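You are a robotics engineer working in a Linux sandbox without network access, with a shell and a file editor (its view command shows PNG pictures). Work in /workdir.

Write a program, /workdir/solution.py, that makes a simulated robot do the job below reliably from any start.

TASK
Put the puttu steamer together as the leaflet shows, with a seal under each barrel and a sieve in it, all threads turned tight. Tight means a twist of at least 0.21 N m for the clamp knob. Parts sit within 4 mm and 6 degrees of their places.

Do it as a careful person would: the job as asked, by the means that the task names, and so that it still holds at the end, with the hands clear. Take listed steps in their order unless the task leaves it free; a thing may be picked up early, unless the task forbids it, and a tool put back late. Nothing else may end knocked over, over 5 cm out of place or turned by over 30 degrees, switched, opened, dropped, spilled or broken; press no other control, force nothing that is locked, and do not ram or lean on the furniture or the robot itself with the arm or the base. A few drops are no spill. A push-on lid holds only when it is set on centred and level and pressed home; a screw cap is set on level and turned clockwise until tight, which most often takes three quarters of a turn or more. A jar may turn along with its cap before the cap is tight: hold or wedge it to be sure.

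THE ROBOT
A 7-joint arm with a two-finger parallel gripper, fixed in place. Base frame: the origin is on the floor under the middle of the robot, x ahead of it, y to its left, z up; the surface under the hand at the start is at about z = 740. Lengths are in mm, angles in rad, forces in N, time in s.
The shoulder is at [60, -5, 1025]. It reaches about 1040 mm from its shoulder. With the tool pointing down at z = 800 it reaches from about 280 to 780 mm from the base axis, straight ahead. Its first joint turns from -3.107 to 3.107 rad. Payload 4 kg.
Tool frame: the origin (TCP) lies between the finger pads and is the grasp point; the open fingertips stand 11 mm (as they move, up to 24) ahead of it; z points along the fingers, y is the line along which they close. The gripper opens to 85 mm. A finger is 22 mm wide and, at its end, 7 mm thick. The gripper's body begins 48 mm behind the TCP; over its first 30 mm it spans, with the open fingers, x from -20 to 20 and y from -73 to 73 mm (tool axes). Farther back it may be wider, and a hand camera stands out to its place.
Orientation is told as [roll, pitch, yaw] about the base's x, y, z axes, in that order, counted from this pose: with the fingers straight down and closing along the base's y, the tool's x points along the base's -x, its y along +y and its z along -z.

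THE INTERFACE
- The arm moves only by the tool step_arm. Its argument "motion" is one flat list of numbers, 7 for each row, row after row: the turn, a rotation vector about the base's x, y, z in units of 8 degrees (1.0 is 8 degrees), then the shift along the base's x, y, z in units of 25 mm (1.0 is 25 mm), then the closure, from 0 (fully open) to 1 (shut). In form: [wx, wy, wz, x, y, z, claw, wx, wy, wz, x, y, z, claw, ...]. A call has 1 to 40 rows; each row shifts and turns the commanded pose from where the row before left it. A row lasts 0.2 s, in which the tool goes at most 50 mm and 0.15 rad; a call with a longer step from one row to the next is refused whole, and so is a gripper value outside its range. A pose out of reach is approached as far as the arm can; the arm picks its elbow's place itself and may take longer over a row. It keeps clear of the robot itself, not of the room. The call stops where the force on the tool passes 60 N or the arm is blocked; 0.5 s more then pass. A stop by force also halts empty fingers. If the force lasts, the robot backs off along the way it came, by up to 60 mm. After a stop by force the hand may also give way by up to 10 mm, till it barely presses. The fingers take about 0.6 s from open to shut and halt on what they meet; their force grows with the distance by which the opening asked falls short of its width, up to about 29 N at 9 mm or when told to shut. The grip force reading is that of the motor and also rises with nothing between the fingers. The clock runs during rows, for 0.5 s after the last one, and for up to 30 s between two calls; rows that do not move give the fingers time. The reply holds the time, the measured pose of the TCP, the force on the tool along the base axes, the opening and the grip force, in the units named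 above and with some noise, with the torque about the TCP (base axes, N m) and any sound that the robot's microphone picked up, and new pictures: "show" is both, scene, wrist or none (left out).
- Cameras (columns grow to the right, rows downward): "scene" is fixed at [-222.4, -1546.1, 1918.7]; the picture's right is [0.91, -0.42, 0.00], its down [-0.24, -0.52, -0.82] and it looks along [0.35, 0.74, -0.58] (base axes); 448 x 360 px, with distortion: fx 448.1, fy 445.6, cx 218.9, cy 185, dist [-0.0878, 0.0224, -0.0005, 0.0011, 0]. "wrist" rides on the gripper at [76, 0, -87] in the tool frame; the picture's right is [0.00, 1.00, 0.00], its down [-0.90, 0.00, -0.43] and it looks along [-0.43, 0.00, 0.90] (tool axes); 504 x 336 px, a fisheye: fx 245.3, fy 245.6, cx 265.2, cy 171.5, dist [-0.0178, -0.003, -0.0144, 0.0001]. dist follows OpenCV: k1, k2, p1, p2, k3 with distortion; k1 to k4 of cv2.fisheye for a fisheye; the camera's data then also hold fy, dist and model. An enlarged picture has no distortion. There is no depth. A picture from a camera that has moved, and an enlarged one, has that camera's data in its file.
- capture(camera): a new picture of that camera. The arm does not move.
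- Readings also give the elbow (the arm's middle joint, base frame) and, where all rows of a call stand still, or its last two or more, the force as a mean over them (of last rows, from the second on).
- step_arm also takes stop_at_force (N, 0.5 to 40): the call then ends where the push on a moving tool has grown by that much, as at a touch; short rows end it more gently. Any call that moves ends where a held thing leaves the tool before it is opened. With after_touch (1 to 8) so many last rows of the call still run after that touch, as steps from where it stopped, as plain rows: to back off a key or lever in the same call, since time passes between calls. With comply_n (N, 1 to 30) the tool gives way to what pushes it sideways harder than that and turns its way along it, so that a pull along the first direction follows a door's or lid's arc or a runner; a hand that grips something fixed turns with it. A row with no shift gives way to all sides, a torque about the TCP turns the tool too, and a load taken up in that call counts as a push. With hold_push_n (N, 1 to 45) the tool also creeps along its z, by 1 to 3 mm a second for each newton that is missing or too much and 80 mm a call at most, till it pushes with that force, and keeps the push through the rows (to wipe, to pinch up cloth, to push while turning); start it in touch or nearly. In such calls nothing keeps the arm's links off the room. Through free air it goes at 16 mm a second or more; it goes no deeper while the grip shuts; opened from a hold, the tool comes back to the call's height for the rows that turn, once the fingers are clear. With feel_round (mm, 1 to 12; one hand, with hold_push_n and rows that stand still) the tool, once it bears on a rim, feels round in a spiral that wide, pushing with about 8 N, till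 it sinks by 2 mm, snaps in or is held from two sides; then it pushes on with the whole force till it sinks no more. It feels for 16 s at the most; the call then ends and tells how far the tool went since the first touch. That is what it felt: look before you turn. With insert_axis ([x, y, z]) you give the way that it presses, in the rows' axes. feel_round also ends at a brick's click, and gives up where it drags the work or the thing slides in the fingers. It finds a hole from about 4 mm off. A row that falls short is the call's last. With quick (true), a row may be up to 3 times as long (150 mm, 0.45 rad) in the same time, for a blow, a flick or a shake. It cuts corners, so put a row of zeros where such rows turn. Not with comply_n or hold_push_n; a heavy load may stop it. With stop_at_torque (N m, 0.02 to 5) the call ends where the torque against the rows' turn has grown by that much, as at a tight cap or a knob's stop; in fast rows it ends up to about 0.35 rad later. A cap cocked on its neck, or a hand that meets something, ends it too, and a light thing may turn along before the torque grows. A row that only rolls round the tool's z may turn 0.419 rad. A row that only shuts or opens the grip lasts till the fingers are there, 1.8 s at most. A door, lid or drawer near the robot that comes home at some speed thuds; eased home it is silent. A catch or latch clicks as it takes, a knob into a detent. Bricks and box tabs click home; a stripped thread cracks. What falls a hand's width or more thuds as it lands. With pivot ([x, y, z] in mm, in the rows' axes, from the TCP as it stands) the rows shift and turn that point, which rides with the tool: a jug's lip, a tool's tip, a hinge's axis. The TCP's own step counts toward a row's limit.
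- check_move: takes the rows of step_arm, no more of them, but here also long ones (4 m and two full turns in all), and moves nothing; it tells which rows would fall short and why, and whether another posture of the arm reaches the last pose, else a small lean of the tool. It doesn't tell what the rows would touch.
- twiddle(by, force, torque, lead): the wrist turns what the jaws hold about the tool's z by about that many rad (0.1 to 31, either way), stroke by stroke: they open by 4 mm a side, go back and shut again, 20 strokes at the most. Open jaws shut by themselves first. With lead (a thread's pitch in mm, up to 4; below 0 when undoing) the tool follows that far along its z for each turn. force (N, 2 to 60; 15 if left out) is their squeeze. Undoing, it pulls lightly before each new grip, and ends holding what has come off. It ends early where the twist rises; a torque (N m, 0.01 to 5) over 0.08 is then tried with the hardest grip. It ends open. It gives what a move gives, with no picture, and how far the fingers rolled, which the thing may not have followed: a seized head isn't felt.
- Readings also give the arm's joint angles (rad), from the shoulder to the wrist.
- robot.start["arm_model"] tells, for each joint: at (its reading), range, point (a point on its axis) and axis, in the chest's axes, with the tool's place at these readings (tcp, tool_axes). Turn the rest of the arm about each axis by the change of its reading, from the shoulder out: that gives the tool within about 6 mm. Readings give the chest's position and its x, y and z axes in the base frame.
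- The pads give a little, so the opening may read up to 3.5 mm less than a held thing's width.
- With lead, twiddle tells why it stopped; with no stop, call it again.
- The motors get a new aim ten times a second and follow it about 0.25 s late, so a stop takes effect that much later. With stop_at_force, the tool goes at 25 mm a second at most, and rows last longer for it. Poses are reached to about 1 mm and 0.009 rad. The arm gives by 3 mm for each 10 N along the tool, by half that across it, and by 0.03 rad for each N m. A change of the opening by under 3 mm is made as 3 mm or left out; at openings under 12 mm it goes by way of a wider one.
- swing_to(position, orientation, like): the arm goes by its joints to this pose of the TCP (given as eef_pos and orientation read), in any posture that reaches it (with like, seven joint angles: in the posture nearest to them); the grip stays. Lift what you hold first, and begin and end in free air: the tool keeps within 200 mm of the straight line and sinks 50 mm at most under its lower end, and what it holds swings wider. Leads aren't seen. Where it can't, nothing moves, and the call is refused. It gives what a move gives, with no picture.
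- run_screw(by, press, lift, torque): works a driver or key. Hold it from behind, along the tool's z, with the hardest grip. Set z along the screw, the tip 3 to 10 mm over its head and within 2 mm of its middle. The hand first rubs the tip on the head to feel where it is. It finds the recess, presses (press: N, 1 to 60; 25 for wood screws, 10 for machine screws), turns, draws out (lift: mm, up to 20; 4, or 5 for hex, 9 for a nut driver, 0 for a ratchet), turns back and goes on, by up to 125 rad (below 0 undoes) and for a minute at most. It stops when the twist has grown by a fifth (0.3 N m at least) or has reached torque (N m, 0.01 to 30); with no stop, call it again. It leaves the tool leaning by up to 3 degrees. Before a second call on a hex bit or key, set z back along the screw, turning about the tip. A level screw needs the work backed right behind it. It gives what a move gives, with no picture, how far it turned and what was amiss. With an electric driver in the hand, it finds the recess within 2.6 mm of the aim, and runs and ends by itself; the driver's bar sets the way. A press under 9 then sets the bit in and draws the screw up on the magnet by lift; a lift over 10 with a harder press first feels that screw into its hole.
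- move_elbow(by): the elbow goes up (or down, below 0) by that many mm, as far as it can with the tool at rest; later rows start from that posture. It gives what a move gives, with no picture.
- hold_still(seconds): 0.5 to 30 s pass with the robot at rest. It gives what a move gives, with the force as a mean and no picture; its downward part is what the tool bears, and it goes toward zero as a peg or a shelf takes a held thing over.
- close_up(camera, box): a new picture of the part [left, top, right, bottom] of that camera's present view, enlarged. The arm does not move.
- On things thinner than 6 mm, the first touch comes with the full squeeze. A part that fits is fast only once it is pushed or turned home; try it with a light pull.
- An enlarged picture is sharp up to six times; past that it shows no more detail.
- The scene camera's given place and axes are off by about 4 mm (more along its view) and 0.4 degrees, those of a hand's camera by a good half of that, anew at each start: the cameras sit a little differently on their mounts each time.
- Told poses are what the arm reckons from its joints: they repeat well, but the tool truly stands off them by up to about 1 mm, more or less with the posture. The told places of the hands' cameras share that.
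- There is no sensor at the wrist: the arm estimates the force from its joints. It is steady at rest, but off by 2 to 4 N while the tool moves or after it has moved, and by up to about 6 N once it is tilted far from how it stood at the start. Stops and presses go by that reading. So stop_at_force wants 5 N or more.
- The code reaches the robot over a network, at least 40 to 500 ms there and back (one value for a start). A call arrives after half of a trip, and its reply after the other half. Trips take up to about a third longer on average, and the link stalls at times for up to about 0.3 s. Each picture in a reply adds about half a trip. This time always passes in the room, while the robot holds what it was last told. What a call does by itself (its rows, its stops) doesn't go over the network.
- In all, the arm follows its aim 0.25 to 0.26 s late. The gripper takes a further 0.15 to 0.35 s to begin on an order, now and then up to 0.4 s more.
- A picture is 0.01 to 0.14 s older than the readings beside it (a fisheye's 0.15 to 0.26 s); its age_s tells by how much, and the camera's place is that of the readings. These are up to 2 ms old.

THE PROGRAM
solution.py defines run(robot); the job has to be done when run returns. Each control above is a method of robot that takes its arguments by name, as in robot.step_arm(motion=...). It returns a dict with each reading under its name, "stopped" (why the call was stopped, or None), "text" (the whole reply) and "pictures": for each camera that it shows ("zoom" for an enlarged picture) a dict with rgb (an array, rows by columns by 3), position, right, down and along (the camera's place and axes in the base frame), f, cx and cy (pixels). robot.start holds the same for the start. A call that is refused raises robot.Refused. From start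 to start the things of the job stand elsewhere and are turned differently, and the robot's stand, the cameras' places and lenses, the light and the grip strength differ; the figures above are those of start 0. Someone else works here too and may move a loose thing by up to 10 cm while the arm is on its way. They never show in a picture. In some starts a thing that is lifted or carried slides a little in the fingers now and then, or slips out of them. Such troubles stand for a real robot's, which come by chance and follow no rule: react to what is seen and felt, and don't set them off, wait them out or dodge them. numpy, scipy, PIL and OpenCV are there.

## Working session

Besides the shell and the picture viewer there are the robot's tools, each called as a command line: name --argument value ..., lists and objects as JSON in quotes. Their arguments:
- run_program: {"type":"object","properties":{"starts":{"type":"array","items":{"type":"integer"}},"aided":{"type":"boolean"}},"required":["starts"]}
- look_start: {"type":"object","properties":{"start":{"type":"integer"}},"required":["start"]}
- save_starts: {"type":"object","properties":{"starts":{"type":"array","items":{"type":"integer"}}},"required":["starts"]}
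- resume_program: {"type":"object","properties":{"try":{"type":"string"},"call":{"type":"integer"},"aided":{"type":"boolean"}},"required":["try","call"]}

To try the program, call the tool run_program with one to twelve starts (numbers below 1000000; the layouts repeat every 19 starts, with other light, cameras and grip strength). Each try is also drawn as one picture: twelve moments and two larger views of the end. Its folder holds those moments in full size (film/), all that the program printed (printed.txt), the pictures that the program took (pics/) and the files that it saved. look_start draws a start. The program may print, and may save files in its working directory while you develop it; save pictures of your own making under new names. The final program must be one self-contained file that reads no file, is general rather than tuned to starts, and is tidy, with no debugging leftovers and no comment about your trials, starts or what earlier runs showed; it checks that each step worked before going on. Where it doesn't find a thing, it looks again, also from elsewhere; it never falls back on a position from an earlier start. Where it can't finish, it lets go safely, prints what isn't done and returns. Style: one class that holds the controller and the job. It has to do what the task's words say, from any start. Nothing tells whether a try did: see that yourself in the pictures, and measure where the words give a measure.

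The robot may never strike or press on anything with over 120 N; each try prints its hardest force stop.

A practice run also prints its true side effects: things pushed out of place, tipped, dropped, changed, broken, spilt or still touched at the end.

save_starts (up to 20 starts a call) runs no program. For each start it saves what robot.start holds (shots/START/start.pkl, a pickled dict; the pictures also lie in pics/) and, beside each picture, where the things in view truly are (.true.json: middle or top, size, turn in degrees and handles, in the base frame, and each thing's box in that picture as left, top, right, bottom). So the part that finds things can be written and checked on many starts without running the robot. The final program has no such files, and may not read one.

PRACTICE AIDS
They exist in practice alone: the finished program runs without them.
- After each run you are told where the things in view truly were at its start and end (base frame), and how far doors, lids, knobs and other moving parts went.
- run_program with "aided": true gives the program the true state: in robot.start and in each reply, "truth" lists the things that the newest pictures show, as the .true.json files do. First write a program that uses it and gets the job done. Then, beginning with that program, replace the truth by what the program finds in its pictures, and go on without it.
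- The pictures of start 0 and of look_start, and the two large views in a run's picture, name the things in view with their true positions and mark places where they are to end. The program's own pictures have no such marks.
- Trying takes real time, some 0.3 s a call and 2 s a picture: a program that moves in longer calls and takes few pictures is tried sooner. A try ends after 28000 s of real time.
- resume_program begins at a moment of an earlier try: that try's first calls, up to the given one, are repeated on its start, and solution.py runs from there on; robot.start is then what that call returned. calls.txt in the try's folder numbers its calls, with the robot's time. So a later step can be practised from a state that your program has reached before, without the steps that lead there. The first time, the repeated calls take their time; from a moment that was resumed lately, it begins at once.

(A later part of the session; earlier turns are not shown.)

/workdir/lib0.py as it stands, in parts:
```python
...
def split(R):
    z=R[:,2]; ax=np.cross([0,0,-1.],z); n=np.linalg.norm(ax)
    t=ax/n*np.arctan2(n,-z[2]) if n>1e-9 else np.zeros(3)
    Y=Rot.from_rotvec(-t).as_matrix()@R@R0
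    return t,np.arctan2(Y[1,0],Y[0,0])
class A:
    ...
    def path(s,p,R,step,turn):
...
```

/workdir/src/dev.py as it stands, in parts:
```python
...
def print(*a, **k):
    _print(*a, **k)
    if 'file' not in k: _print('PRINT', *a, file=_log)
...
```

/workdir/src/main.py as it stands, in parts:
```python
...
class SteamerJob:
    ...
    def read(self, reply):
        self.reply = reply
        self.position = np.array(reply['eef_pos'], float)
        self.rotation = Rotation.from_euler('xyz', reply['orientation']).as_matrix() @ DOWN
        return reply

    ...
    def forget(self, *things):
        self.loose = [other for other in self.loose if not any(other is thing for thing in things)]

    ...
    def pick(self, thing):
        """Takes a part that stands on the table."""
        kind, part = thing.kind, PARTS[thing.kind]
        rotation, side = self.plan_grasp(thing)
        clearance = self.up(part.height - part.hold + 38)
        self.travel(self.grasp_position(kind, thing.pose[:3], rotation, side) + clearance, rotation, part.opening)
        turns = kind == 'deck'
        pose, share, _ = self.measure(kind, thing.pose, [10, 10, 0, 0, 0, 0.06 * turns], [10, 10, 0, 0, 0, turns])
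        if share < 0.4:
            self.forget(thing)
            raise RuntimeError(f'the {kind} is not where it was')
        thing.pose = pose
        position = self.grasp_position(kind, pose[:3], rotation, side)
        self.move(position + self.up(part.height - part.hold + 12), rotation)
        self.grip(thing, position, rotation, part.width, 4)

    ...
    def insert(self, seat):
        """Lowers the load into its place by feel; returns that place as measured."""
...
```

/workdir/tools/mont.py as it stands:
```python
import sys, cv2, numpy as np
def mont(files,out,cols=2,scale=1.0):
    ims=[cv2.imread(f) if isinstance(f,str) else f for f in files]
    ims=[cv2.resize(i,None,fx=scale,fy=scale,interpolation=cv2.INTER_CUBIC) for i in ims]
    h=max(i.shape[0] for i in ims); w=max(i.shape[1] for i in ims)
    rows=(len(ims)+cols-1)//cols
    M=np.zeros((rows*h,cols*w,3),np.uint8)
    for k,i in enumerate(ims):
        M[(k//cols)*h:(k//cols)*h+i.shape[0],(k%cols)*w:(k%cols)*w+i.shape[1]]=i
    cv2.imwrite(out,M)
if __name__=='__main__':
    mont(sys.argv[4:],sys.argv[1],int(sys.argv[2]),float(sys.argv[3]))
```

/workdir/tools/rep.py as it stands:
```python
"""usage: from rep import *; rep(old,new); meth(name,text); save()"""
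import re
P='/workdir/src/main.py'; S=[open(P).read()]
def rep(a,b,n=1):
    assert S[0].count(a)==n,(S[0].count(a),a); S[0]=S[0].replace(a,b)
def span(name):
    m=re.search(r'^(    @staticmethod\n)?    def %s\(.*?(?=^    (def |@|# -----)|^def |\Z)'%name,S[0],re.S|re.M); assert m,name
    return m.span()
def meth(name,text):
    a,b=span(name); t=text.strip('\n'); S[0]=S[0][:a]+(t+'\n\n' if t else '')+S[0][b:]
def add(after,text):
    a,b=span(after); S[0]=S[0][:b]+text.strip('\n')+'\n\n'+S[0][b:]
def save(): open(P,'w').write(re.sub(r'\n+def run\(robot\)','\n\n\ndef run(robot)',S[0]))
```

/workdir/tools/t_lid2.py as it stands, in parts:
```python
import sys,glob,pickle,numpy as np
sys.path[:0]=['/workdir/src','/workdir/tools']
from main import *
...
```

```bash
cd /workdir; cp src/main.py src/main_v10.py; python3 - <<'E'
import sys
sys.path.insert(0,'/workdir/tools')
from rep import *
rep("""        if share < 0.4:
            self.forget(thing)""","""        if share < (0.29 if kind == 'gasket' else 0.4):
            self.forget(thing)""")
save()
E
cp src/main.py solution.py; awk 'length>120' solution.py | wc -l; python3 -c "import ast;ast.parse(open('solution.py').read())"; diff src/main_v10.py solution.py; grep -n "print(\|open(\|pickle\|truth" solution.py
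```

```text
0
1012c1012
<         if share < 0.4:
---
>         if share < (0.29 if kind == 'gasket' else 0.4):
1369:                print(f'the {kind} went to its place and is nowhere else, but its seat could not be confirmed')
1394:                print(trouble)
1419:                print(trouble)
1422:        print(f'not done: {", ".join(undone)}' if undone else 'the steamer is put together')
```

run_program --starts '[110,111,112,113,114,115,116,117,118,119]'

```text
start 110: the program ran to its end; ended at 1624 s after 850 calls; force stops 0; side effects: none; picture: runs/048_start110/film.png
truly, at the start (base frame, mm): boiler gasket middle [242.0, -625.0, 744.0], turned -138.0 degrees; nozzle deck middle [623.0, -263.0, 755.0], turned -135.0 degrees; vent weight middle [299.0, -280.0, 756.0], turned -30.0 degrees; nozzle seal middle [468.0, -183.0, 744.0], turned -18.0 degrees; puttu barrel middle [743.0, 17.0, 808.0], turned -65.0 degrees; barrel sieve middle [158.0, -821.0, 792.0], turned -145.0 degrees; barrel lid middle [31.0, -657.0, 756.0], turned -156.0 degrees; nozzle seal middle [526.0, -86.0, 744.0], turned 79.0 degrees; puttu barrel middle [688.0, -94.0, 808.0], turned 160.0 degrees; barrel sieve middle [13.0, -814.0, 792.0], turned -99.0 degrees; barrel lid middle [-27.0, -580.0, 756.0], turned -141.0 degrees; nozzle seal middle [609.0, 29.0, 744.0], turned 29.0 degrees; puttu barrel middle [870.0, -198.0, 808.0], turned 55.0 degrees; barrel sieve middle [331.0, -743.0, 792.0], turned -91.0 degrees; barrel lid middle [-129.0, -652.0, 756.0], turned 102.0 degrees; clamp knob middle [190.0, -368.0, 751.0], turned 127.0 degrees
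truly, at the end (base frame, mm): boiler gasket middle [412.0, -441.0, 819.0], turned -145.0 degrees; nozzle deck middle [402.0, -431.0, 839.0], turned -135.0 degrees; vent weight middle [413.0, -441.0, 852.0], turned -76.0 degrees; nozzle seal middle [360.0, -454.0, 832.0], turned -6.0 degrees; puttu barrel middle [449.0, -479.0, 904.0], turned -117.0 degrees; barrel lid middle [449.0, -479.0, 975.0], turned -114.0 degrees; nozzle seal middle [451.0, -480.0, 832.0], turned 42.0 degrees; puttu barrel middle [359.0, -454.0, 904.0], turned 112.0 degrees; barrel lid middle [359.0, -453.0, 975.0], turned -99.0 degrees; nozzle seal middle [426.0, -388.0, 832.0], turned -25.0 degrees; puttu barrel middle [426.0, -389.0, 904.0], turned 22.0 degrees; barrel lid middle [426.0, -389.0, 975.0], turned 162.0 degrees; clamp knob middle [333.0, -359.0, 840.0], turned 107.0 degrees; clamp knob middle [523.0, -411.0, 840.0], turned 124.0 degrees; clamp knob middle [382.0, -550.0, 840.0], turned 125.0 degrees; puttu boiler middle [404.0, -431.0, 792.0], turned -135.0 degrees
the knob does not sit right
the steamer is put together

start 111: the program ran to its end; ended at 4055 s after 2046 calls; force stops 0; side effects: none; picture: runs/048_start111/film.png
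truly, at the start (base frame, mm): boiler gasket middle [509.0, -375.0, 744.0], turned -84.0 degrees; nozzle deck middle [528.0, 146.0, 755.0], turned -86.0 degrees; vent weight middle [263.0, 104.0, 756.0], turned 123.0 degrees; nozzle seal middle [260.0, -111.0, 744.0], turned 17.0 degrees; puttu barrel middle [378.0, 432.0, 808.0], turned -56.0 degrees; barrel sieve middle [357.0, -323.0, 792.0], turned 8.0 degrees; barrel lid middle [306.0, -703.0, 756.0], turned -96.0 degrees; nozzle seal middle [486.0, 360.0, 744.0], turned 95.0 degrees; puttu barrel middle [349.0, 238.0, 808.0], turned 121.0 degrees; barrel sieve middle [433.0, -532.0, 792.0], turned 151.0 degrees; barrel lid middle [350.0, -606.0, 756.0], turned -167.0 degrees; nozzle seal middle [258.0, 317.0, 744.0], turned -163.0 degrees; puttu barrel middle [397.0, 329.0, 808.0], turned 17.0 degrees; barrel sieve middle [288.0, -485.0, 792.0], turned -90.0 degrees; barrel lid middle [612.0, -599.0, 756.0], turned 120.0 degrees; clamp knob middle [315.0, -384.0, 751.0], turned 7.0 degrees
truly, at the end (base frame, mm): boiler gasket middle [450.0, -120.0, 819.0], turned -106.0 degrees; nozzle deck middle [436.0, -120.0, 839.0], turned -90.0 degrees; vent weight middle [263.0, 104.0, 756.0], turned 123.0 degrees; nozzle seal middle [260.0, -111.0, 744.0], turned 17.0 degrees; puttu barrel middle [378.0, 432.0, 808.0], turned -56.0 degrees; barrel sieve middle [382.0, -250.0, 754.0], turned -110.0 degrees; barrel lid middle [306.0, -703.0, 756.0], turned -96.0 degrees; nozzle seal middle [486.0, 360.0, 744.0], turned 95.0 degrees; puttu barrel middle [349.0, 238.0, 808.0], turned 121.0 degrees; barrel sieve middle [588.0, -195.0, 754.0], turned 89.0 degrees; barrel lid middle [350.0, -606.0, 756.0], turned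 -167.0 degrees; nozzle seal middle [258.0, 317.0, 744.0], turned -163.0 degrees; puttu barrel middle [397.0, 329.0, 808.0], turned 17.0 degrees; barrel sieve middle [288.0, -485.0, 792.0], turned -90.0 degrees; barrel lid middle [612.0, -599.0, 756.0], turned 120.0 degrees; clamp knob middle [336.0, -119.0, 840.0], turned -89.0 degrees
the deck left the fingers
the deck had to be set upright
the deck is not where it was
the deck is not where it was
the deck is not where it was
the deck is not where it was
the deck is not where it was
the deck is not where it was
the deck is not where it was
the knob is not where it was
the knob is not where it was
the knob is not where it was
the knob is not where it was
the knob is not where it was
the knob is not where it was
the knob is not where it was
the knob is not where it was
the knob is not where it was
the knob is not where it was
the knob is not where it was
no way on after 10 tries
not done: 3 x seal, 3 x lid, 3 x sieve, 1 x weight, 2 x knob, 3 x barrel, tightening the knobs

start 112: the program ran to its end; ended at 1371 s after 774 calls; force stops 0; side effects: none; picture: runs/048_start112/film.png
truly, at the start (base frame, mm): boiler gasket middle [534.0, -452.0, 744.0], turned -87.0 degrees; nozzle deck middle [583.0, 100.0, 755.0], turned -91.0 degrees; vent weight middle [345.0, -112.0, 756.0], turned 158.0 degrees; nozzle seal middle [303.0, 19.0, 744.0], turned 73.0 degrees; puttu barrel middle [427.0, 365.0, 808.0], turned -38.0 degrees; barrel sieve middle [707.0, -552.0, 792.0], turned -158.0 degrees; barrel lid middle [340.0, -373.0, 756.0], turned 2.0 degrees; nozzle seal middle [417.0, 62.0, 744.0], turned -97.0 degrees; puttu barrel middle [416.0, 251.0, 808.0], turned -121.0 degrees;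 barrel sieve middle [571.0, -753.0, 792.0], turned 72.0 degrees; barrel lid middle [463.0, -712.0, 756.0], turned -175.0 degrees; nozzle seal middle [311.0, 210.0, 744.0], turned -87.0 degrees; puttu barrel middle [648.0, 286.0, 808.0], turned -27.0 degrees; barrel sieve middle [529.0, -594.0, 792.0], turned 85.0 degrees; barrel lid middle [361.0, -744.0, 756.0], turned 140.0 degrees; clamp knob middle [295.0, -289.0, 751.0], turned 110.0 degrees
truly, at the end (base frame, mm): boiler gasket middle [503.0, -169.0, 819.0], turned -107.0 degrees; nozzle deck middle [511.0, -157.0, 839.0], turned 148.0 degrees; nozzle seal middle [475.0, -215.0, 832.0], turned 95.0 degrees; puttu barrel middle [557.0, -171.0, 904.0], turned -102.0 degrees; barrel lid middle [476.0, -214.0, 975.0], turned 28.0 degrees; nozzle seal middle [478.0, -121.0, 832.0], turned -122.0 degrees; puttu barrel middle [475.0, -214.0, 904.0], turned 177.0 degrees; barrel lid middle [478.0, -121.0, 975.0], turned -131.0 degrees; nozzle seal middle [558.0, -170.0, 832.0], turned -150.0 degrees; puttu barrel middle [478.0, -121.0, 904.0], turned -70.0 degrees; barrel lid middle [557.0, -170.0, 975.0], turned -171.0 degrees; clamp knob middle [389.0, -166.0, 840.0], turned 87.0 degrees; clamp knob middle [563.0, -72.0, 840.0], turned -151.0 degrees; clamp knob middle [557.0, -270.0, 840.0], turned -102.0 degrees; puttu boiler middle [491.0, -169.0, 792.0], turned -92.0 degrees
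the steamer is put together

start 113: the program ran to its end; ended at 1331 s after 773 calls; force stops 0; side effects: none; picture: runs/048_start113/film.png
truly, at the start (base frame, mm): boiler gasket middle [533.0, -428.0, 744.0], turned -86.0 degrees; nozzle deck middle [475.0, 118.0, 755.0], turned -75.0 degrees; vent weight middle [259.0, 162.0, 756.0], turned -171.0 degrees; nozzle seal middle [289.0, 59.0, 744.0], turned -95.0 degrees; puttu barrel middle [380.0, 357.0, 808.0], turned 52.0 degrees; barrel sieve middle [554.0, -595.0, 792.0], turned 114.0 degrees; barrel lid middle [339.0, -385.0, 756.0], turned 30.0 degrees; nozzle seal middle [267.0, -43.0, 744.0], turned 14.0 degrees; puttu barrel middle [472.0, 373.0, 808.0], turned 139.0 degrees; barrel sieve middle [240.0, -619.0, 792.0], turned -167.0 degrees; barrel lid middle [454.0, -692.0, 756.0], turned 75.0 degrees; nozzle seal middle [255.0, 288.0, 744.0], turned 40.0 degrees; puttu barrel middle [695.0, 231.0, 808.0], turned 125.0 degrees; barrel sieve middle [731.0, -565.0, 792.0], turned 42.0 degrees; barrel lid middle [295.0, -762.0, 756.0], turned -85.0 degrees; clamp knob middle [257.0, -455.0, 751.0], turned -144.0 degrees
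truly, at the end (base frame, mm): nozzle deck middle [454.0, -163.0, 839.0], turned 146.0 degrees; vent weight middle [447.0, -174.0, 852.0], turned 118.0 degrees; nozzle seal middle [500.0, -177.0, 832.0], turned -129.0 degrees; puttu barrel middle [415.0, -218.0, 904.0], turned -28.0 degrees; barrel lid middle [415.0, -218.0, 975.0], turned 52.0 degrees; nozzle seal middle [415.0, -219.0, 832.0], turned -87.0 degrees; puttu barrel middle [499.0, -178.0, 904.0], turned 74.0 degrees; barrel lid middle [422.0, -124.0, 975.0], turned 116.0 degrees; nozzle seal middle [422.0, -125.0, 832.0], turned -35.0 degrees; puttu barrel middle [422.0, -124.0, 904.0], turned 85.0 degrees; barrel lid middle [500.0, -178.0, 975.0], turned -34.0 degrees; clamp knob middle [495.0, -277.0, 840.0], turned -125.0 degrees; clamp knob middle [332.0, -165.0, 840.0], turned 95.0 degrees; clamp knob middle [510.0, -80.0, 840.0], turned -17.0 degrees; puttu boiler middle [433.0, -173.0, 792.0], turned -94.0 degrees
the steamer is put together

start 114: the program ran to its end; ended at 2361 s after 1212 calls; force stops 0; side effects: none; picture: runs/048_start114/film.png
truly, at the start (base frame, mm): boiler gasket middle [477.0, -374.0, 744.0], turned -85.0 degrees; nozzle deck middle [493.0, 147.0, 755.0], turned -92.0 degrees; vent weight middle [398.0, 292.0, 756.0], turned 91.0 degrees; nozzle seal middle [254.0, 10.0, 744.0], turned 114.0 degrees; puttu barrel middle [646.0, 410.0, 808.0], turned -137.0 degrees; barrel sieve middle [276.0, -597.0, 792.0], turned -146.0 degrees; barrel lid middle [406.0, -570.0, 756.0], turned 168.0 degrees; nozzle seal middle [503.0, 334.0, 744.0], turned 52.0 degrees; puttu barrel middle [354.0, 355.0, 808.0], turned 47.0 degrees; barrel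 sieve middle [664.0, -484.0, 792.0], turned -1.0 degrees; barrel lid middle [251.0, -240.0, 756.0], turned 65.0 degrees; nozzle seal middle [288.0, 151.0, 744.0], turned 31.0 degrees; puttu barrel middle [614.0, 314.0, 808.0], turned -88.0 degrees; barrel sieve middle [350.0, -718.0, 792.0], turned -7.0 degrees; barrel lid middle [578.0, -632.0, 756.0], turned -31.0 degrees; clamp knob middle [614.0, -100.0, 751.0], turned 140.0 degrees
truly, at the end (base frame, mm): boiler gasket middle [451.0, -120.0, 819.0], turned -106.0 degrees; nozzle deck middle [459.0, -107.0, 839.0], turned 147.0 degrees; vent weight middle [452.0, -119.0, 852.0], turned 70.0 degrees; nozzle seal middle [422.0, -165.0, 832.0], turned 39.0 degrees; puttu barrel middle [426.0, -71.0, 904.0], turned 176.0 degrees; barrel lid middle [504.0, -122.0, 975.0], turned -149.0 degrees; nozzle seal middle [426.0, -70.0, 832.0], turned 7.0 degrees; puttu barrel middle [422.0, -165.0, 904.0], turned -32.0 degrees; barrel lid middle [422.0, -164.0, 975.0], turned 92.0 degrees; nozzle seal middle [506.0, -121.0, 832.0], turned -16.0 degrees; puttu barrel middle [505.0, -122.0, 904.0], turned -132.0 degrees; barrel lid middle [426.0, -72.0, 975.0], turned 8.0 degrees; clamp knob middle [512.0, -23.0, 840.0], turned 127.0 degrees; clamp knob middle [504.0, -220.0, 840.0], turned 3.0 degrees; clamp knob middle [337.0, -114.0, 840.0], turned -44.0 degrees; puttu boiler middle [439.0, -119.0, 792.0], turned -92.0 degrees
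the barrel left the fingers
the sieve left the fingers
the sieve left the fingers
the sieve left the fingers
the sieve left the fingers
the sieve had to be set upright
the steamer is put together

start 115: the program ran to its end; ended at 1345 s after 748 calls; force stops 0; side effects: none; picture: runs/048_start115/film.png
truly, at the start (base frame, mm): boiler gasket middle [653.0, -386.0, 744.0], turned -94.0 degrees; nozzle deck middle [576.0, 155.0, 755.0], turned -90.0 degrees; vent weight middle [346.0, -12.0, 756.0], turned 92.0 degrees; nozzle seal middle [410.0, 64.0, 744.0], turned -76.0 degrees; puttu barrel middle [434.0, 352.0, 808.0], turned -34.0 degrees; barrel sieve middle [359.0, -559.0, 792.0], turned 108.0 degrees; barrel lid middle [484.0, -690.0, 756.0], turned -139.0 degrees; nozzle seal middle [394.0, 180.0, 744.0], turned -98.0 degrees; puttu barrel middle [820.0, 240.0, 808.0], turned -49.0 degrees; barrel sieve middle [545.0, -568.0, 792.0], turned 115.0 degrees; barrel lid middle [460.0, -493.0, 756.0], turned -69.0 degrees; nozzle seal middle [394.0, 261.0, 744.0], turned -96.0 degrees; puttu barrel middle [493.0, 439.0, 808.0], turned 6.0 degrees; barrel sieve middle [697.0, -573.0, 792.0], turned 155.0 degrees; barrel lid middle [349.0, -664.0, 756.0], turned 110.0 degrees; clamp knob middle [385.0, -294.0, 751.0], turned 73.0 degrees
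truly, at the end (base frame, mm): boiler gasket middle [555.0, -126.0, 819.0], turned -140.0 degrees; nozzle deck middle [561.0, -114.0, 839.0], turned 146.0 degrees; nozzle seal middle [524.0, -171.0, 832.0], turned -68.0 degrees; puttu barrel middle [524.0, -171.0, 904.0], turned -97.0 degrees; barrel lid middle [529.0, -78.0, 975.0], turned -89.0 degrees; nozzle seal middle [608.0, -130.0, 832.0], turned -141.0 degrees; puttu barrel middle [529.0, -78.0, 904.0], turned -76.0 degrees; barrel lid middle [524.0, -171.0, 975.0], turned -38.0 degrees; nozzle seal middle [530.0, -77.0, 832.0], turned -151.0 degrees; puttu barrel middle [607.0, -129.0, 904.0], turned -53.0 degrees; barrel lid middle [607.0, -129.0, 975.0], turned 163.0 degrees; clamp knob middle [440.0, -118.0, 840.0], turned 64.0 degrees; clamp knob middle [605.0, -227.0, 840.0], turned 152.0 degrees; clamp knob middle [617.0, -30.0, 840.0], turned 8.0 degrees; puttu boiler middle [542.0, -124.0, 792.0], turned -94.0 degrees
the steamer is put together

start 116: the program ran to its end; ended at 1476 s after 776 calls; force stops 0; side effects: none; picture: runs/048_start116/film.png
truly, at the start (base frame, mm): boiler gasket middle [140.0, -604.0, 744.0], turned -134.0 degrees; nozzle deck middle [520.0, -185.0, 755.0], turned -135.0 degrees; vent weight middle [510.0, -378.0, 756.0], turned -10.0 degrees; nozzle seal middle [220.0, -182.0, 744.0], turned -156.0 degrees; puttu barrel middle [742.0, -275.0, 808.0], turned 22.0 degrees; barrel sieve middle [-90.0, -651.0, 792.0], turned -169.0 degrees; barrel lid middle [-31.0, -563.0, 756.0], turned -132.0 degrees; nozzle seal middle [321.0, -139.0, 744.0], turned -173.0 degrees; puttu barrel middle [683.0, -39.0, 808.0], turned -143.0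 degrees; barrel sieve middle [74.0, -443.0, 792.0], turned -5.0 degrees; barrel lid middle [120.0, -819.0, 756.0], turned -12.0 degrees; nozzle seal middle [530.0, 56.0, 744.0], turned -60.0 degrees; puttu barrel middle [648.0, -382.0, 808.0], turned 37.0 degrees; barrel sieve middle [238.0, -758.0, 792.0], turned -60.0 degrees; barrel lid middle [-56.0, -771.0, 756.0], turned -76.0 degrees; clamp knob middle [-116.0, -533.0, 751.0], turned 173.0 degrees
truly, at the end (base frame, mm): boiler gasket middle [307.0, -402.0, 819.0], turned -156.0 degrees; nozzle deck middle [320.0, -398.0, 839.0], turned 104.0 degrees; nozzle seal middle [254.0, -414.0, 832.0], turned -128.0 degrees; puttu barrel middle [322.0, -350.0, 904.0], turned -9.0 degrees; barrel lid middle [255.0, -414.0, 975.0], turned -98.0 degrees; nozzle seal middle [344.0, -441.0, 832.0], turned 159.0 degrees; puttu barrel middle [254.0, -414.0, 904.0], turned 156.0 degrees; barrel lid middle [321.0, -350.0, 975.0], turned 21.0 degrees; nozzle seal middle [323.0, -349.0, 832.0], turned -118.0 degrees; puttu barrel middle [344.0, -441.0, 904.0], turned 13.0 degrees; barrel lid middle [344.0, -442.0, 975.0], turned -35.0 degrees; clamp knob middle [418.0, -374.0, 840.0], turned -140.0 degrees; clamp knob middle [275.0, -512.0, 840.0], turned -177.0 degrees; clamp knob middle [228.0, -320.0, 840.0], turned 124.0 degrees; puttu boiler middle [299.0, -393.0, 792.0], turned -136.0 degrees
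the steamer is put together

start 117: the program ran to its end; ended at 1498 s after 775 calls; force stops 0; side effects: none; picture: runs/048_start117/film.png
truly, at the start (base frame, mm): boiler gasket middle [174.0, -608.0, 744.0], turned 133.0 degrees; nozzle deck middle [714.0, -258.0, 755.0], turned 137.0 degrees; vent weight middle [258.0, -298.0, 756.0], turned -141.0 degrees; nozzle seal middle [364.0, -149.0, 744.0], turned 74.0 degrees; puttu barrel middle [525.0, -72.0, 808.0], turned 174.0 degrees; barrel sieve middle [14.0, -691.0, 792.0], turned -32.0 degrees; barrel lid middle [103.0, -469.0, 756.0], turned -125.0 degrees; nozzle seal middle [595.0, 13.0, 744.0], turned 30.0 degrees; puttu barrel middle [815.0, -36.0, 808.0], turned -108.0 degrees; barrel sieve middle [141.0, -875.0, 792.0], turned 89.0 degrees; barrel lid middle [-159.0, -699.0, 756.0], turned 58.0 degrees; nozzle seal middle [469.0, -210.0, 744.0], turned 22.0 degrees; puttu barrel middle [686.0, 57.0, 808.0], turned 53.0 degrees; barrel sieve middle [324.0, -842.0, 792.0], turned 7.0 degrees; barrel lid middle [-75.0, -653.0, 756.0], turned 21.0 degrees; clamp knob middle [29.0, -563.0, 751.0], turned -138.0 degrees
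truly, at the end (base frame, mm): boiler gasket middle [372.0, -409.0, 819.0], turned -164.0 degrees; nozzle deck middle [386.0, -408.0, 839.0], turned 99.0 degrees; nozzle seal middle [319.0, -418.0, 832.0], turned 71.0 degrees; puttu barrel middle [319.0, -417.0, 904.0], turned 125.0 degrees; barrel lid middle [319.0, -417.0, 975.0], turned -99.0 degrees; nozzle seal middle [392.0, -360.0, 832.0], turned -38.0 degrees; puttu barrel middle [392.0, -359.0, 904.0], turned -153.0 degrees; barrel lid middle [393.0, -359.0, 975.0], turned 119.0 degrees; nozzle seal middle [407.0, -452.0, 832.0], turned -3.0 degrees; puttu barrel middle [406.0, -452.0, 904.0], turned -3.0 degrees; barrel lid middle [405.0, -451.0, 975.0], turned 71.0 degrees; clamp knob middle [484.0, -391.0, 840.0], turned -136.0 degrees; clamp knob middle [331.0, -516.0, 840.0], turned 180.0 degrees; clamp knob middle [300.0, -321.0, 840.0], turned 3.0 degrees; puttu boiler middle [364.0, -400.0, 792.0], turned -141.0 degrees
the steamer is put together

start 118: the program ran to its end; ended at 1339 s after 769 calls; force stops 0; side effects: none; picture: runs/048_start118/film.png
truly, at the start (base frame, mm): boiler gasket middle [577.0, -329.0, 744.0], turned 172.0 degrees; nozzle deck middle [560.0, 191.0, 755.0], turned -91.0 degrees; vent weight middle [371.0, 212.0, 756.0], turned 160.0 degrees; nozzle seal middle [369.0, 137.0, 744.0], turned 163.0 degrees; puttu barrel middle [479.0, 375.0, 808.0], turned -70.0 degrees; barrel sieve middle [537.0, -533.0, 792.0], turned -80.0 degrees; barrel lid middle [381.0, -296.0, 756.0], turned 68.0 degrees; nozzle seal middle [388.0, 290.0, 744.0], turned 167.0 degrees; puttu barrel middle [593.0, 441.0, 808.0], turned 10.0 degrees; barrel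 sieve middle [452.0, -609.0, 792.0], turned -9.0 degrees; barrel lid middle [602.0, -628.0, 756.0], turned 87.0 degrees; nozzle seal middle [373.0, 449.0, 744.0], turned -66.0 degrees; puttu barrel middle [763.0, 327.0, 808.0], turned 39.0 degrees; barrel sieve middle [672.0, -494.0, 792.0], turned 45.0 degrees; barrel lid middle [371.0, -626.0, 756.0], turned 82.0 degrees; clamp knob middle [345.0, -464.0, 751.0], turned -9.0 degrees
truly, at the end (base frame, mm): boiler gasket middle [547.0, -72.0, 819.0], turned -120.0 degrees; nozzle deck middle [533.0, -73.0, 839.0], turned -92.0 degrees; vent weight middle [548.0, -73.0, 852.0], turned 80.0 degrees; nozzle seal middle [519.0, -120.0, 832.0], turned 160.0 degrees; puttu barrel middle [518.0, -120.0, 904.0], turned -126.0 degrees; barrel lid middle [518.0, -120.0, 975.0], turned 96.0 degrees; nozzle seal middle [602.0, -74.0, 832.0], turned 91.0 degrees; puttu barrel middle [601.0, -76.0, 904.0], turned -38.0 degrees; barrel lid middle [522.0, -27.0, 975.0], turned 133.0 degrees; nozzle seal middle [522.0, -26.0, 832.0], turned -127.0 degrees; puttu barrel middle [522.0, -26.0, 904.0], turned 11.0 degrees; barrel lid middle [600.0, -76.0, 975.0], turned 139.0 degrees; clamp knob middle [602.0, -173.0, 840.0], turned 15.0 degrees; clamp knob middle [434.0, -70.0, 840.0], turned 58.0 degrees; clamp knob middle [608.0, 25.0, 840.0], turned 151.0 degrees; puttu boiler middle [536.0, -72.0, 792.0], turned -92.0 degrees
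the steamer is put together

start 119: the program ran to its end; ended at 1370 s after 765 calls; force stops 0; side effects: none; picture: runs/048_start119/film.png
truly, at the start (base frame, mm): boiler gasket middle [572.0, -390.0, 744.0], turned 92.0 degrees; nozzle deck middle [511.0, 189.0, 755.0], turned -95.0 degrees; vent weight middle [336.0, 71.0, 756.0], turned 37.0 degrees; nozzle seal middle [318.0, 360.0, 744.0], turned 23.0 degrees; puttu barrel middle [404.0, 389.0, 808.0], turned 169.0 degrees; barrel sieve middle [340.0, -675.0, 792.0], turned -147.0 degrees; barrel lid middle [373.0, -321.0, 756.0], turned -91.0 degrees; nozzle seal middle [317.0, 159.0, 744.0], turned 49.0 degrees; puttu barrel middle [686.0, 369.0, 808.0], turned 0.0 degrees; barrel sieve middle [431.0, -417.0, 792.0], turned -76.0 degrees; barrel lid middle [676.0, -574.0, 756.0], turned -52.0 degrees; nozzle seal middle [315.0, 256.0, 744.0], turned -94.0 degrees; puttu barrel middle [567.0, 409.0, 808.0], turned -158.0 degrees; barrel sieve middle [383.0, -586.0, 792.0], turned -100.0 degrees; barrel lid middle [344.0, -468.0, 756.0], turned -54.0 degrees; clamp knob middle [638.0, -142.0, 751.0], turned 108.0 degrees
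truly, at the end (base frame, mm): boiler gasket middle [502.0, -123.0, 819.0], turned 73.0 degrees; nozzle deck middle [511.0, -111.0, 839.0], turned 147.0 degrees; vent weight middle [504.0, -123.0, 852.0], turned -8.0 degrees; nozzle seal middle [480.0, -75.0, 832.0], turned -41.0 degrees; puttu barrel middle [475.0, -168.0, 904.0], turned 99.0 degrees; barrel lid middle [475.0, -168.0, 975.0], turned -67.0 degrees; nozzle seal middle [475.0, -168.0, 832.0], turned 41.0 degrees; puttu barrel middle [479.0, -75.0, 904.0], turned -42.0 degrees; barrel lid middle [479.0, -75.0, 975.0], turned -20.0 degrees; nozzle seal middle [558.0, -125.0, 832.0], turned -151.0 degrees; puttu barrel middle [557.0, -126.0, 904.0], turned 149.0 degrees; barrel lid middle [557.0, -125.0, 975.0], turned -9.0 degrees; clamp knob middle [564.0, -27.0, 840.0], turned 101.0 degrees; clamp knob middle [556.0, -224.0, 840.0], turned 124.0 degrees; clamp knob middle [389.0, -118.0, 840.0], turned 79.0 degrees; puttu boiler middle [491.0, -122.0, 792.0], turned -92.0 degrees
the steamer is put together
```

View /workdir/runs/048_start111/film.png

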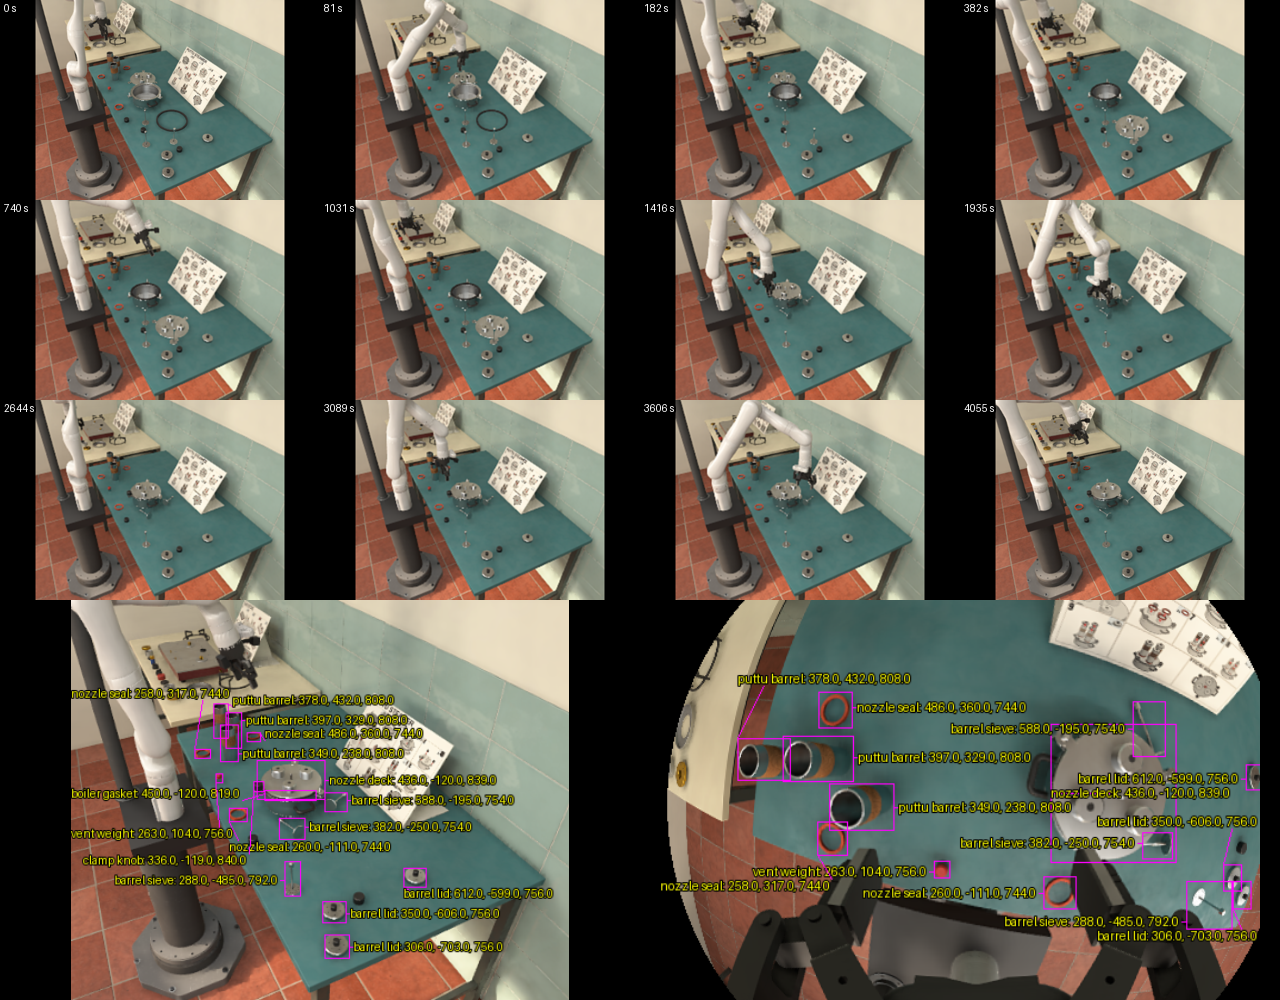

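```bash
cd /workdir; cat tools/show.sh; ls runs/048_start111; ls runs/048_start111/pics | wc -l; ls runs/048_start111/film; head -c 1500 runs/048_start111/calls.txt; cat runs/048_start111/printed.txt | head -40
```

```text
show () 
{ 
    awk -v a=$2 -v b=$3 '{ if (match($0,/#[0-9]+/)) n=substr($0,RSTART+1,RLENGTH-1)+0; if(n>=a && n<=b) print }' runs/${R:-029}_start$1/log.txt | cut -c1-260
}
key () { awk -v a=$2 -v b=$3 '{ if (match($0,/#[0-9]+/)) n=substr($0,RSTART+1,RLENGTH-1)+0; if(n>=a && n<=b) print }' runs/${R:-029}_start$1/log.txt | grep -v "^  #" | cut -c1-${W:-200}; }
calls () { show $1 $2 $3 | sed "s/\['mean force[^]]*\]'\]//" | cut -c1-${W:-200}; }
calls.txt
film
film.png
pics
printed.txt
solution.py
1220
00_0s.png
01_81s.png
02_182s.png
03_382s.png
04_740s.png
05_1031s.png
06_1416s.png
07_1935s.png
08_2644s.png
09_3089s.png
10_3606s.png
11_4055s.png
1 4.6 s step_arm
2 4.7 s capture
3 6.6 s step_arm
4 6.8 s capture
5 9.1 s step_arm
6 9.2 s capture
7 11.5 s step_arm
8 11.7 s capture
9 14.4 s step_arm
10 14.5 s capture
11 17.2 s step_arm
12 17.3 s capture
13 20.3 s step_arm
14 20.5 s capture
15 22.9 s step_arm
16 23.1 s capture
17 28.2 s step_arm
18 28.3 s capture
19 29.4 s step_arm
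20 31.5 s swing_to
21 34.3 s step_arm
22 34.6 s capture
23 37.5 s step_arm
24 37.6 s capture
25 40.1 s step_arm
26 40.2 s capture
27 43.1 s step_arm
28 43.2 s capture
29 46.1 s step_arm
30 46.2 s capture
31 54.7 s step_arm
32 54.8 s close_up
33 59.0 s step_arm
34 59.1 s close_up
35 63.6 s step_arm
36 63.8 s close_up
37 68.5 s step_arm
38 68.6 s close_up
39 72.3 s step_arm
40 72.4 s close_up
41 76.7 s step_arm
42 76.8 s close_up
43 81.4 s step_arm
44 81.5 s close_up
45 91.7 s step_arm
46 91.9 s close_up
47 93.2 s step_arm
48 97.7 s step_arm
49 97.8 s close_up
50 99.1 s step_arm
51 100.8 s step_arm
52 102.0 s step_arm
53 103.4 s step_arm
54 108.7 s step_arm
55 108.9 s close_up
56 109.2 s capture
57 110.7 s step_arm
58 112.2 s step_arm
59 114.6 s step_arm
60 115.8 s step_arm
61 117.5 s step_arm
62 121.0 s step_arm
63 121.1 s close_up
64 123.0 s step_arm
65 123.1 s close_up
66 124.5 s step_arm
67 129.3 s step_arm
68 129.5 s close_up
69 130.9 s step_arm
70 133.4 s step_arm
71 134.6 s step_arm
72 136.0 s step_arm
73 138.0 s step_arm
74 139.2 s step_arm
75 140.4 s step_arm
76 141.6 s step_arm
77 145.0 s step_arm
78 145.1 s capture
79 148.0 s step_arm
8the deck left the fingers
the deck had to be set upright
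the deck is not where it was
the deck is not where it was
the deck is not where it was
the deck is not where it was
the deck is not where it was
the deck is not where it was
the deck is not where it was
the knob is not where it was
the knob is not where it was
the knob is not where it was
the knob is not where it was
the knob is not where it was
the knob is not where it was
the knob is not where it was
the knob is not where it was
the knob is not where it was
the knob is not where it was
the knob is not where it was
no way on after 10 tries
not done: 3 x seal, 3 x lid, 3 x sieve, 1 x weight, 2 x knob, 3 x barrel, tightening the knobs
```

```bash
cd /workdir; grep -n "" runs/048_start111/calls.txt | sed -n 70,200p | cut -d: -f2 | tr '\n' ';' | cut -c1-3500; echo; ls runs/048_start111/pics | grep png | head -80 | tr '\n' ' '; python3 tools/mont.py /tmp/m.png 3 1.0 runs/048_start111/film/0[2-7]*.png
```

```text
70 133.4 s step_arm;71 134.6 s step_arm;72 136.0 s step_arm;73 138.0 s step_arm;74 139.2 s step_arm;75 140.4 s step_arm;76 141.6 s step_arm;77 145.0 s step_arm;78 145.1 s capture;79 148.0 s step_arm;80 148.1 s capture;81 151.0 s step_arm;82 151.2 s capture;83 155.0 s step_arm;84 155.2 s capture;85 159.0 s step_arm;86 159.2 s capture;87 163.2 s step_arm;88 163.3 s capture;89 166.2 s step_arm;90 166.4 s capture;91 170.6 s step_arm;92 170.7 s capture;93 173.6 s step_arm;94 173.7 s capture;95 176.6 s step_arm;96 176.8 s capture;97 179.2 s step_arm;98 179.4 s capture;99 182.3 s step_arm;100 182.4 s capture;101 185.3 s step_arm;102 185.5 s capture;103 190.3 s step_arm;104 192.5 s swing_to;105 193.6 s step_arm;106 195.5 s swing_to;107 200.3 s step_arm;108 200.5 s capture;109 205.2 s step_arm;110 205.3 s capture;111 211.7 s step_arm;112 211.8 s capture;113 215.3 s step_arm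;114 215.5 s capture;115 217.7 s step_arm;116 219.3 s step_arm;117 220.9 s swing_to;118 222.0 s step_arm;119 223.7 s swing_to;120 224.8 s step_arm;121 226.1 s swing_to;122 230.8 s step_arm;123 231.8 s step_arm;124 235.3 s step_arm;125 236.5 s step_arm;126 237.9 s step_arm;127 241.4 s step_arm;128 251.2 s step_arm;129 254.8 s step_arm;130 256.1 s step_arm;131 257.7 s step_arm;132 258.9 s step_arm;133 260.8 s step_arm;134 261.8 s step_arm;135 267.5 s step_arm;136 267.6 s capture;137 268.7 s step_arm;138 270.6 s swing_to;139 271.6 s step_arm;140 273.0 s swing_to;141 275.8 s step_arm;142 275.9 s capture;143 278.8 s step_arm;144 278.9 s capture;145 282.8 s step_arm;146 283.0 s capture;147 286.9 s step_arm;148 287.0 s capture;149 290.9 s step_arm;150 291.0 s capture;151 293.9 s step_arm;152 294.1 s capture;153 299.2 s step_arm;154 299.4 s capture;155 302.2 s step_arm;156 302.4 s capture;157 305.3 s step_arm;158 305.5 s capture;159 308.0 s step_arm;160 308.3 s capture;161 311.2 s step_arm;162 311.3 s capture;163 314.2 s step_arm;164 314.4 s capture;165 320.5 s step_arm;166 322.6 s swing_to;167 323.6 s step_arm;168 325.1 s swing_to;169 333.4 s step_arm;170 333.6 s capture;171 339.3 s step_arm;172 339.4 s capture;173 346.6 s step_arm;174 346.7 s capture;175 347.9 s step_arm;176 349.5 s swing_to;177 350.5 s step_arm;178 351.8 s swing_to;179 356.1 s step_arm;180 356.2 s capture;181 362.5 s step_arm;182 362.7 s close_up;183 364.0 s step_arm;184 369.1 s step_arm;185 369.2 s close_up;186 370.8 s step_arm;187 372.4 s step_arm;188 373.4 s step_arm;189 379.3 s step_arm;190 379.4 s capture;191 382.3 s step_arm;192 382.4 s capture;193 383.5 s step_arm;194 385.5 s swing_to;195 388.3 s step_arm;196 388.5 s capture;197 392.4 s step_arm;198 392.5 s capture;199 396.4 s step_arm;200 396.5 s capture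;

000_scene.png 000_wrist.png 002_wrist.png 005_wrist.png 007_wrist.png 009_wrist.png 012_wrist.png 015_wrist.png 017_wrist.png 020_wrist.png 023_wrist.png 028_wrist.png 030_wrist.png 033_wrist.png 035_wrist.png 038_wrist.png 041_zoom.png 043_zoom.png 046_zoom.png 048_zoom.png 051_zoom.png 053_zoom.png 056_zoom.png 059_zoom.png 063_zoom.png 070_zoom.png 072_wrist.png 080_zoom.png 083_zoom.png 086_zoom.png 098_wrist.png 1001_wrist.png 1003_wrist.png 1009_wrist.png 1011_wrist.png 101_wrist.png 1020_wrist.png 1022_wrist.png 1030_wrist.png 1036_wrist.png 1038_wrist.png 103_wrist.png 1040_wrist.png 1042_wrist.png 1044_wrist.png 1046_wrist.png 1048_wrist.png 1050_wrist.png 1052_wrist.png 1054_wrist.png 1056_wrist.png 1058_wrist.png 105_wrist.png 1060_wrist.png 1063_zoom.png 1066_zoom.png 1071_wrist.png 1073_wrist.png 1075_wrist.png 1077_wrist.png 1079_wrist.png 1081_wrist.png 1083_wrist.png 1085_wrist.png 1087_wrist.png 1089_wrist.png 108_wrist.png 1091_wrist.png 1093_wrist.png 1095_wrist.png 1103_wrist.png 1105_wrist.png 1107_wrist.png 1109_wrist.png 110_wrist.png 1115_wrist.png 1117_wrist.png 1124_wrist.png 1126_wrist.png 112_wrist.png 
```

View /tmp/m.png

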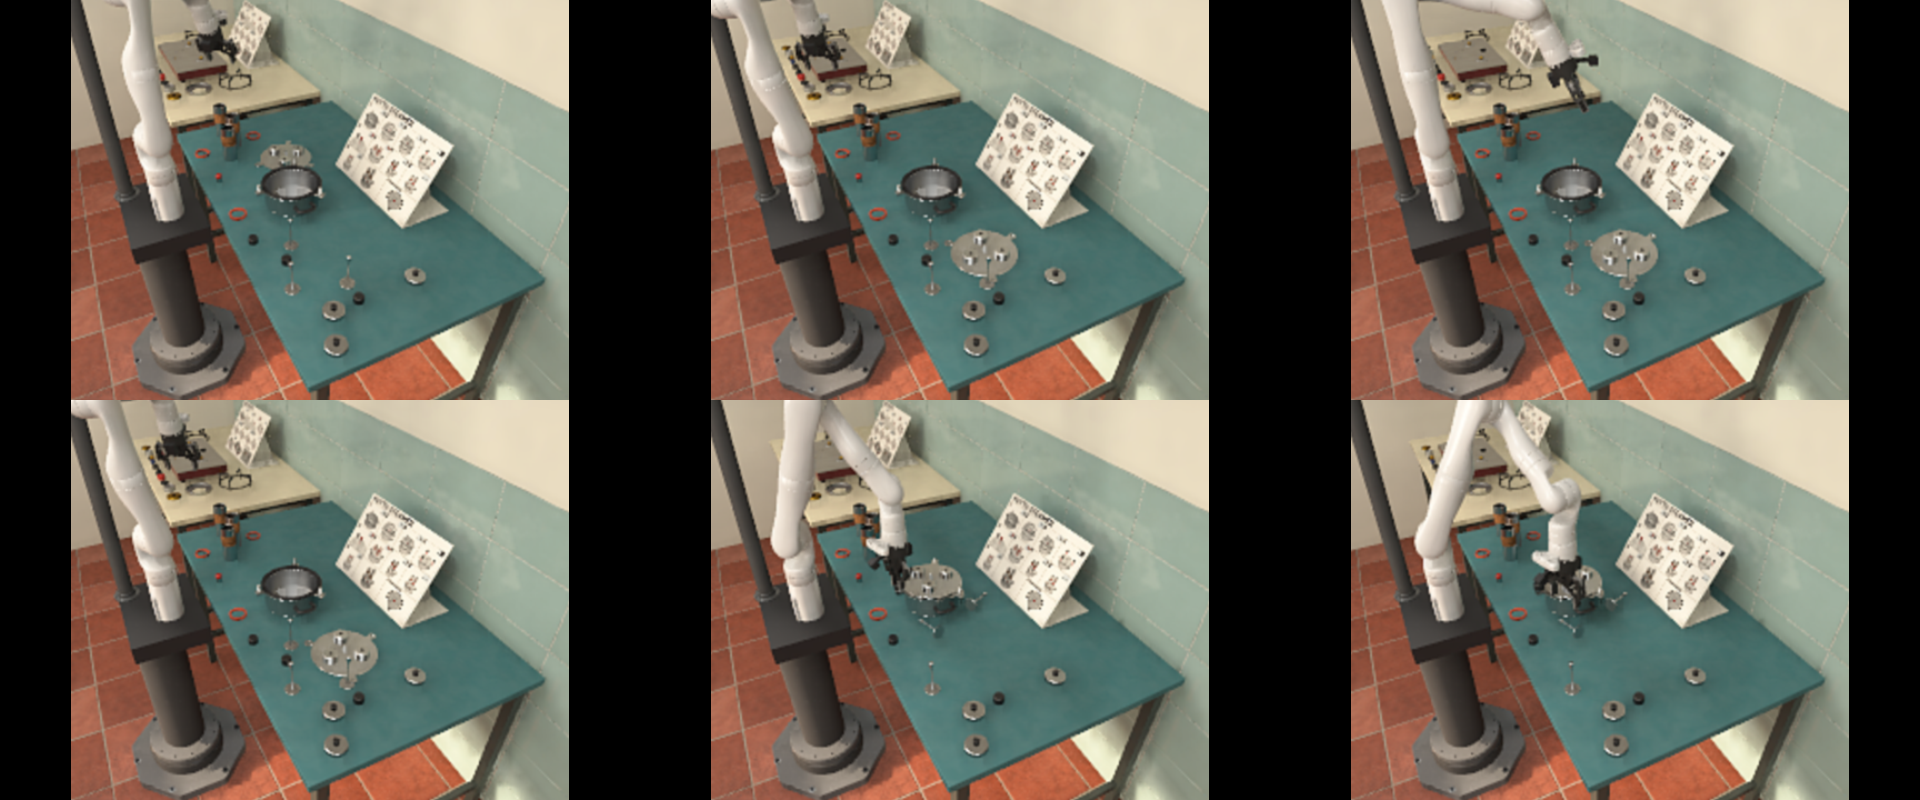

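```bash
cd /workdir; cat > tools/picmap.py <<'E'
import sys,glob,os,re
def picmap(run):
    pics=sorted([p for p in glob.glob(run+'/pics/*.png') if not os.path.basename(p).startswith('000_')],key=lambda p:int(os.path.basename(p).split('_')[0]))
    calls=[l.split() for l in open(run+'/calls.txt')]
    pc=[(int(c[0]),float(c[1]),c[3]) for c in calls if len(c)>3 and c[3] in('capture','close_up')]
    return list(zip(pc,pics))
if __name__=='__main__':
    a,b=int(sys.argv[2]),int(sys.argv[3])
    for (n,t,k),p in picmap(sys.argv[1]):
        if a<=n<=b and (len(sys.argv)<5 or k=='close_up'): print(n,t,k,os.path.basename(p))
E
python3 tools/picmap.py runs/048_start111 60 2100 z | tr '\n' ';'; echo; cat runs/048_start111/pics/098_wrist.json; cat tools/t_false.py | head -50; cat tools/mk.sh
```

```text
63 121.1 close_up 080_zoom.png;65 123.1 close_up 083_zoom.png;68 129.5 close_up 086_zoom.png;182 362.7 close_up 217_zoom.png;185 369.2 close_up 220_zoom.png;232 467.4 close_up 271_zoom.png;235 474.0 close_up 274_zoom.png;284 576.6 close_up 327_zoom.png;287 583.0 close_up 330_zoom.png;336 685.2 close_up 382_zoom.png;339 691.8 close_up 385_zoom.png;388 794.9 close_up 437_zoom.png;391 801.4 close_up 440_zoom.png;440 901.2 close_up 491_zoom.png;443 907.4 close_up 494_zoom.png;492 1007.9 close_up 545_zoom.png;495 1014.4 close_up 548_zoom.png;546 1116.3 close_up 601_zoom.png;549 1122.8 close_up 604_zoom.png;562 1148.4 close_up 617_zoom.png;565 1154.1 close_up 621_zoom.png;650 1318.3 close_up 708_zoom.png;653 1324.2 close_up 711_zoom.png;659 1336.5 close_up 717_zoom.png;660 1336.7 close_up 718_zoom.png;665 1343.6 close_up 724_zoom.png;704 1453.8 close_up 764_zoom.png;711 1466.0 close_up 771_zoom.png;850 1743.0 close_up 913_zoom.png;853 1748.5 close_up 917_zoom.png;996 2040.1 close_up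 1063_zoom.png;999 2045.5 close_up 1066_zoom.png;1138 2312.6 close_up 1207_zoom.png;1141 2318.1 close_up 1210_zoom.png;1272 2574.4 close_up 1343_zoom.png;1275 2579.7 close_up 1346_zoom.png;1406 2836.5 close_up 1479_zoom.png;1409 2842.0 close_up 1482_zoom.png;1574 3155.3 close_up 1649_zoom.png;1577 3160.6 close_up 1652_zoom.png;1726 3440.5 close_up 1803_zoom.png;1729 3446.1 close_up 1806_zoom.png;1886 3747.6 close_up 1964_zoom.png;1889 3752.9 close_up 1967_zoom.png;2038 4040.4 close_up 2118_zoom.png;2041 4045.7 close_up 2121_zoom.png;
{"position": [429.6, 87.0, 1219.0], "right": [0.229, -0.9734, -0.0022], "down": [-0.968, -0.228, 0.1052], "along": [-0.1029, -0.022, -0.9945], "f": 245.3, "cx": 265.2, "cy": 171.5, "fy": 245.6, "dist": [-0.0178, -0.003, -0.0144, 0.0001], "model": "fisheye", "age_s": 0.215}import sys,glob,pickle,numpy as np
sys.path[:0]=['/workdir/src','/workdir/tools']
from main import *
np.set_printoptions(precision=2,suppress=True,linewidth=200)
rng=np.random.default_rng(0)
for pat in sys.argv[2:]:
    T=[];F=[]
    for f in sorted(glob.glob(sys.argv[1]+'/fits/*'+pat+'.pkl')):
        try: d=pickle.load(open(f,'rb'))
        except Exception: continue
        T.append(d['share'])
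        if len(F)<60:
            j=SteamerJob.__new__(SteamerJob); j.mount=d['mount']; j.fitted=dict.fromkeys(ORDER,0)
            a=rng.uniform(0,6.3); p=d['pose'].copy(); p[:3]+=rng.uniform(18,60)*j.heading(a)
            F.append(j.fit(d['pic'],j.outline(d['kind']),p,d['spans'],d['slack'])[1])
    print(pat,len(T),'true',np.sort(T)[:10],'false',np.sort(F)[-6:])
cd /workdir; cat src/main.py src/dev.py > solution.py
[ -n "$1" ] && sed -i "s|^_RESUME = None|_RESUME = '/workdir/$1'|" solution.py
python3 -m pyflakes solution.py 2>/dev/null; python3 -c "import ast;ast.parse(open('solution.py').read())"; date
```

```bash
cd /workdir; P=runs/048_start111/pics; python3 tools/mont.py /tmp/m.png 4 0.8 $P/086_zoom.png $P/220_zoom.png $P/274_zoom.png $P/604_zoom.png $P/617_zoom.png $P/621_zoom.png $P/711_zoom.png $P/771_zoom.png $P/917_zoom.png $P/1066_zoom.png $P/1652_zoom.png $P/2121_zoom.png; python3 tools/picmap.py runs/048_start111 540 580
```

```text
546 1116.3 close_up 601_zoom.png
549 1122.8 close_up 604_zoom.png
555 1135.5 capture 610_wrist.png
562 1148.4 close_up 617_zoom.png
565 1154.1 close_up 621_zoom.png
570 1161.8 capture 626_wrist.png
576 1170.2 capture 632_wrist.png
578 1173.2 capture 634_wrist.png
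580 1177.2 capture 636_wrist.png
```

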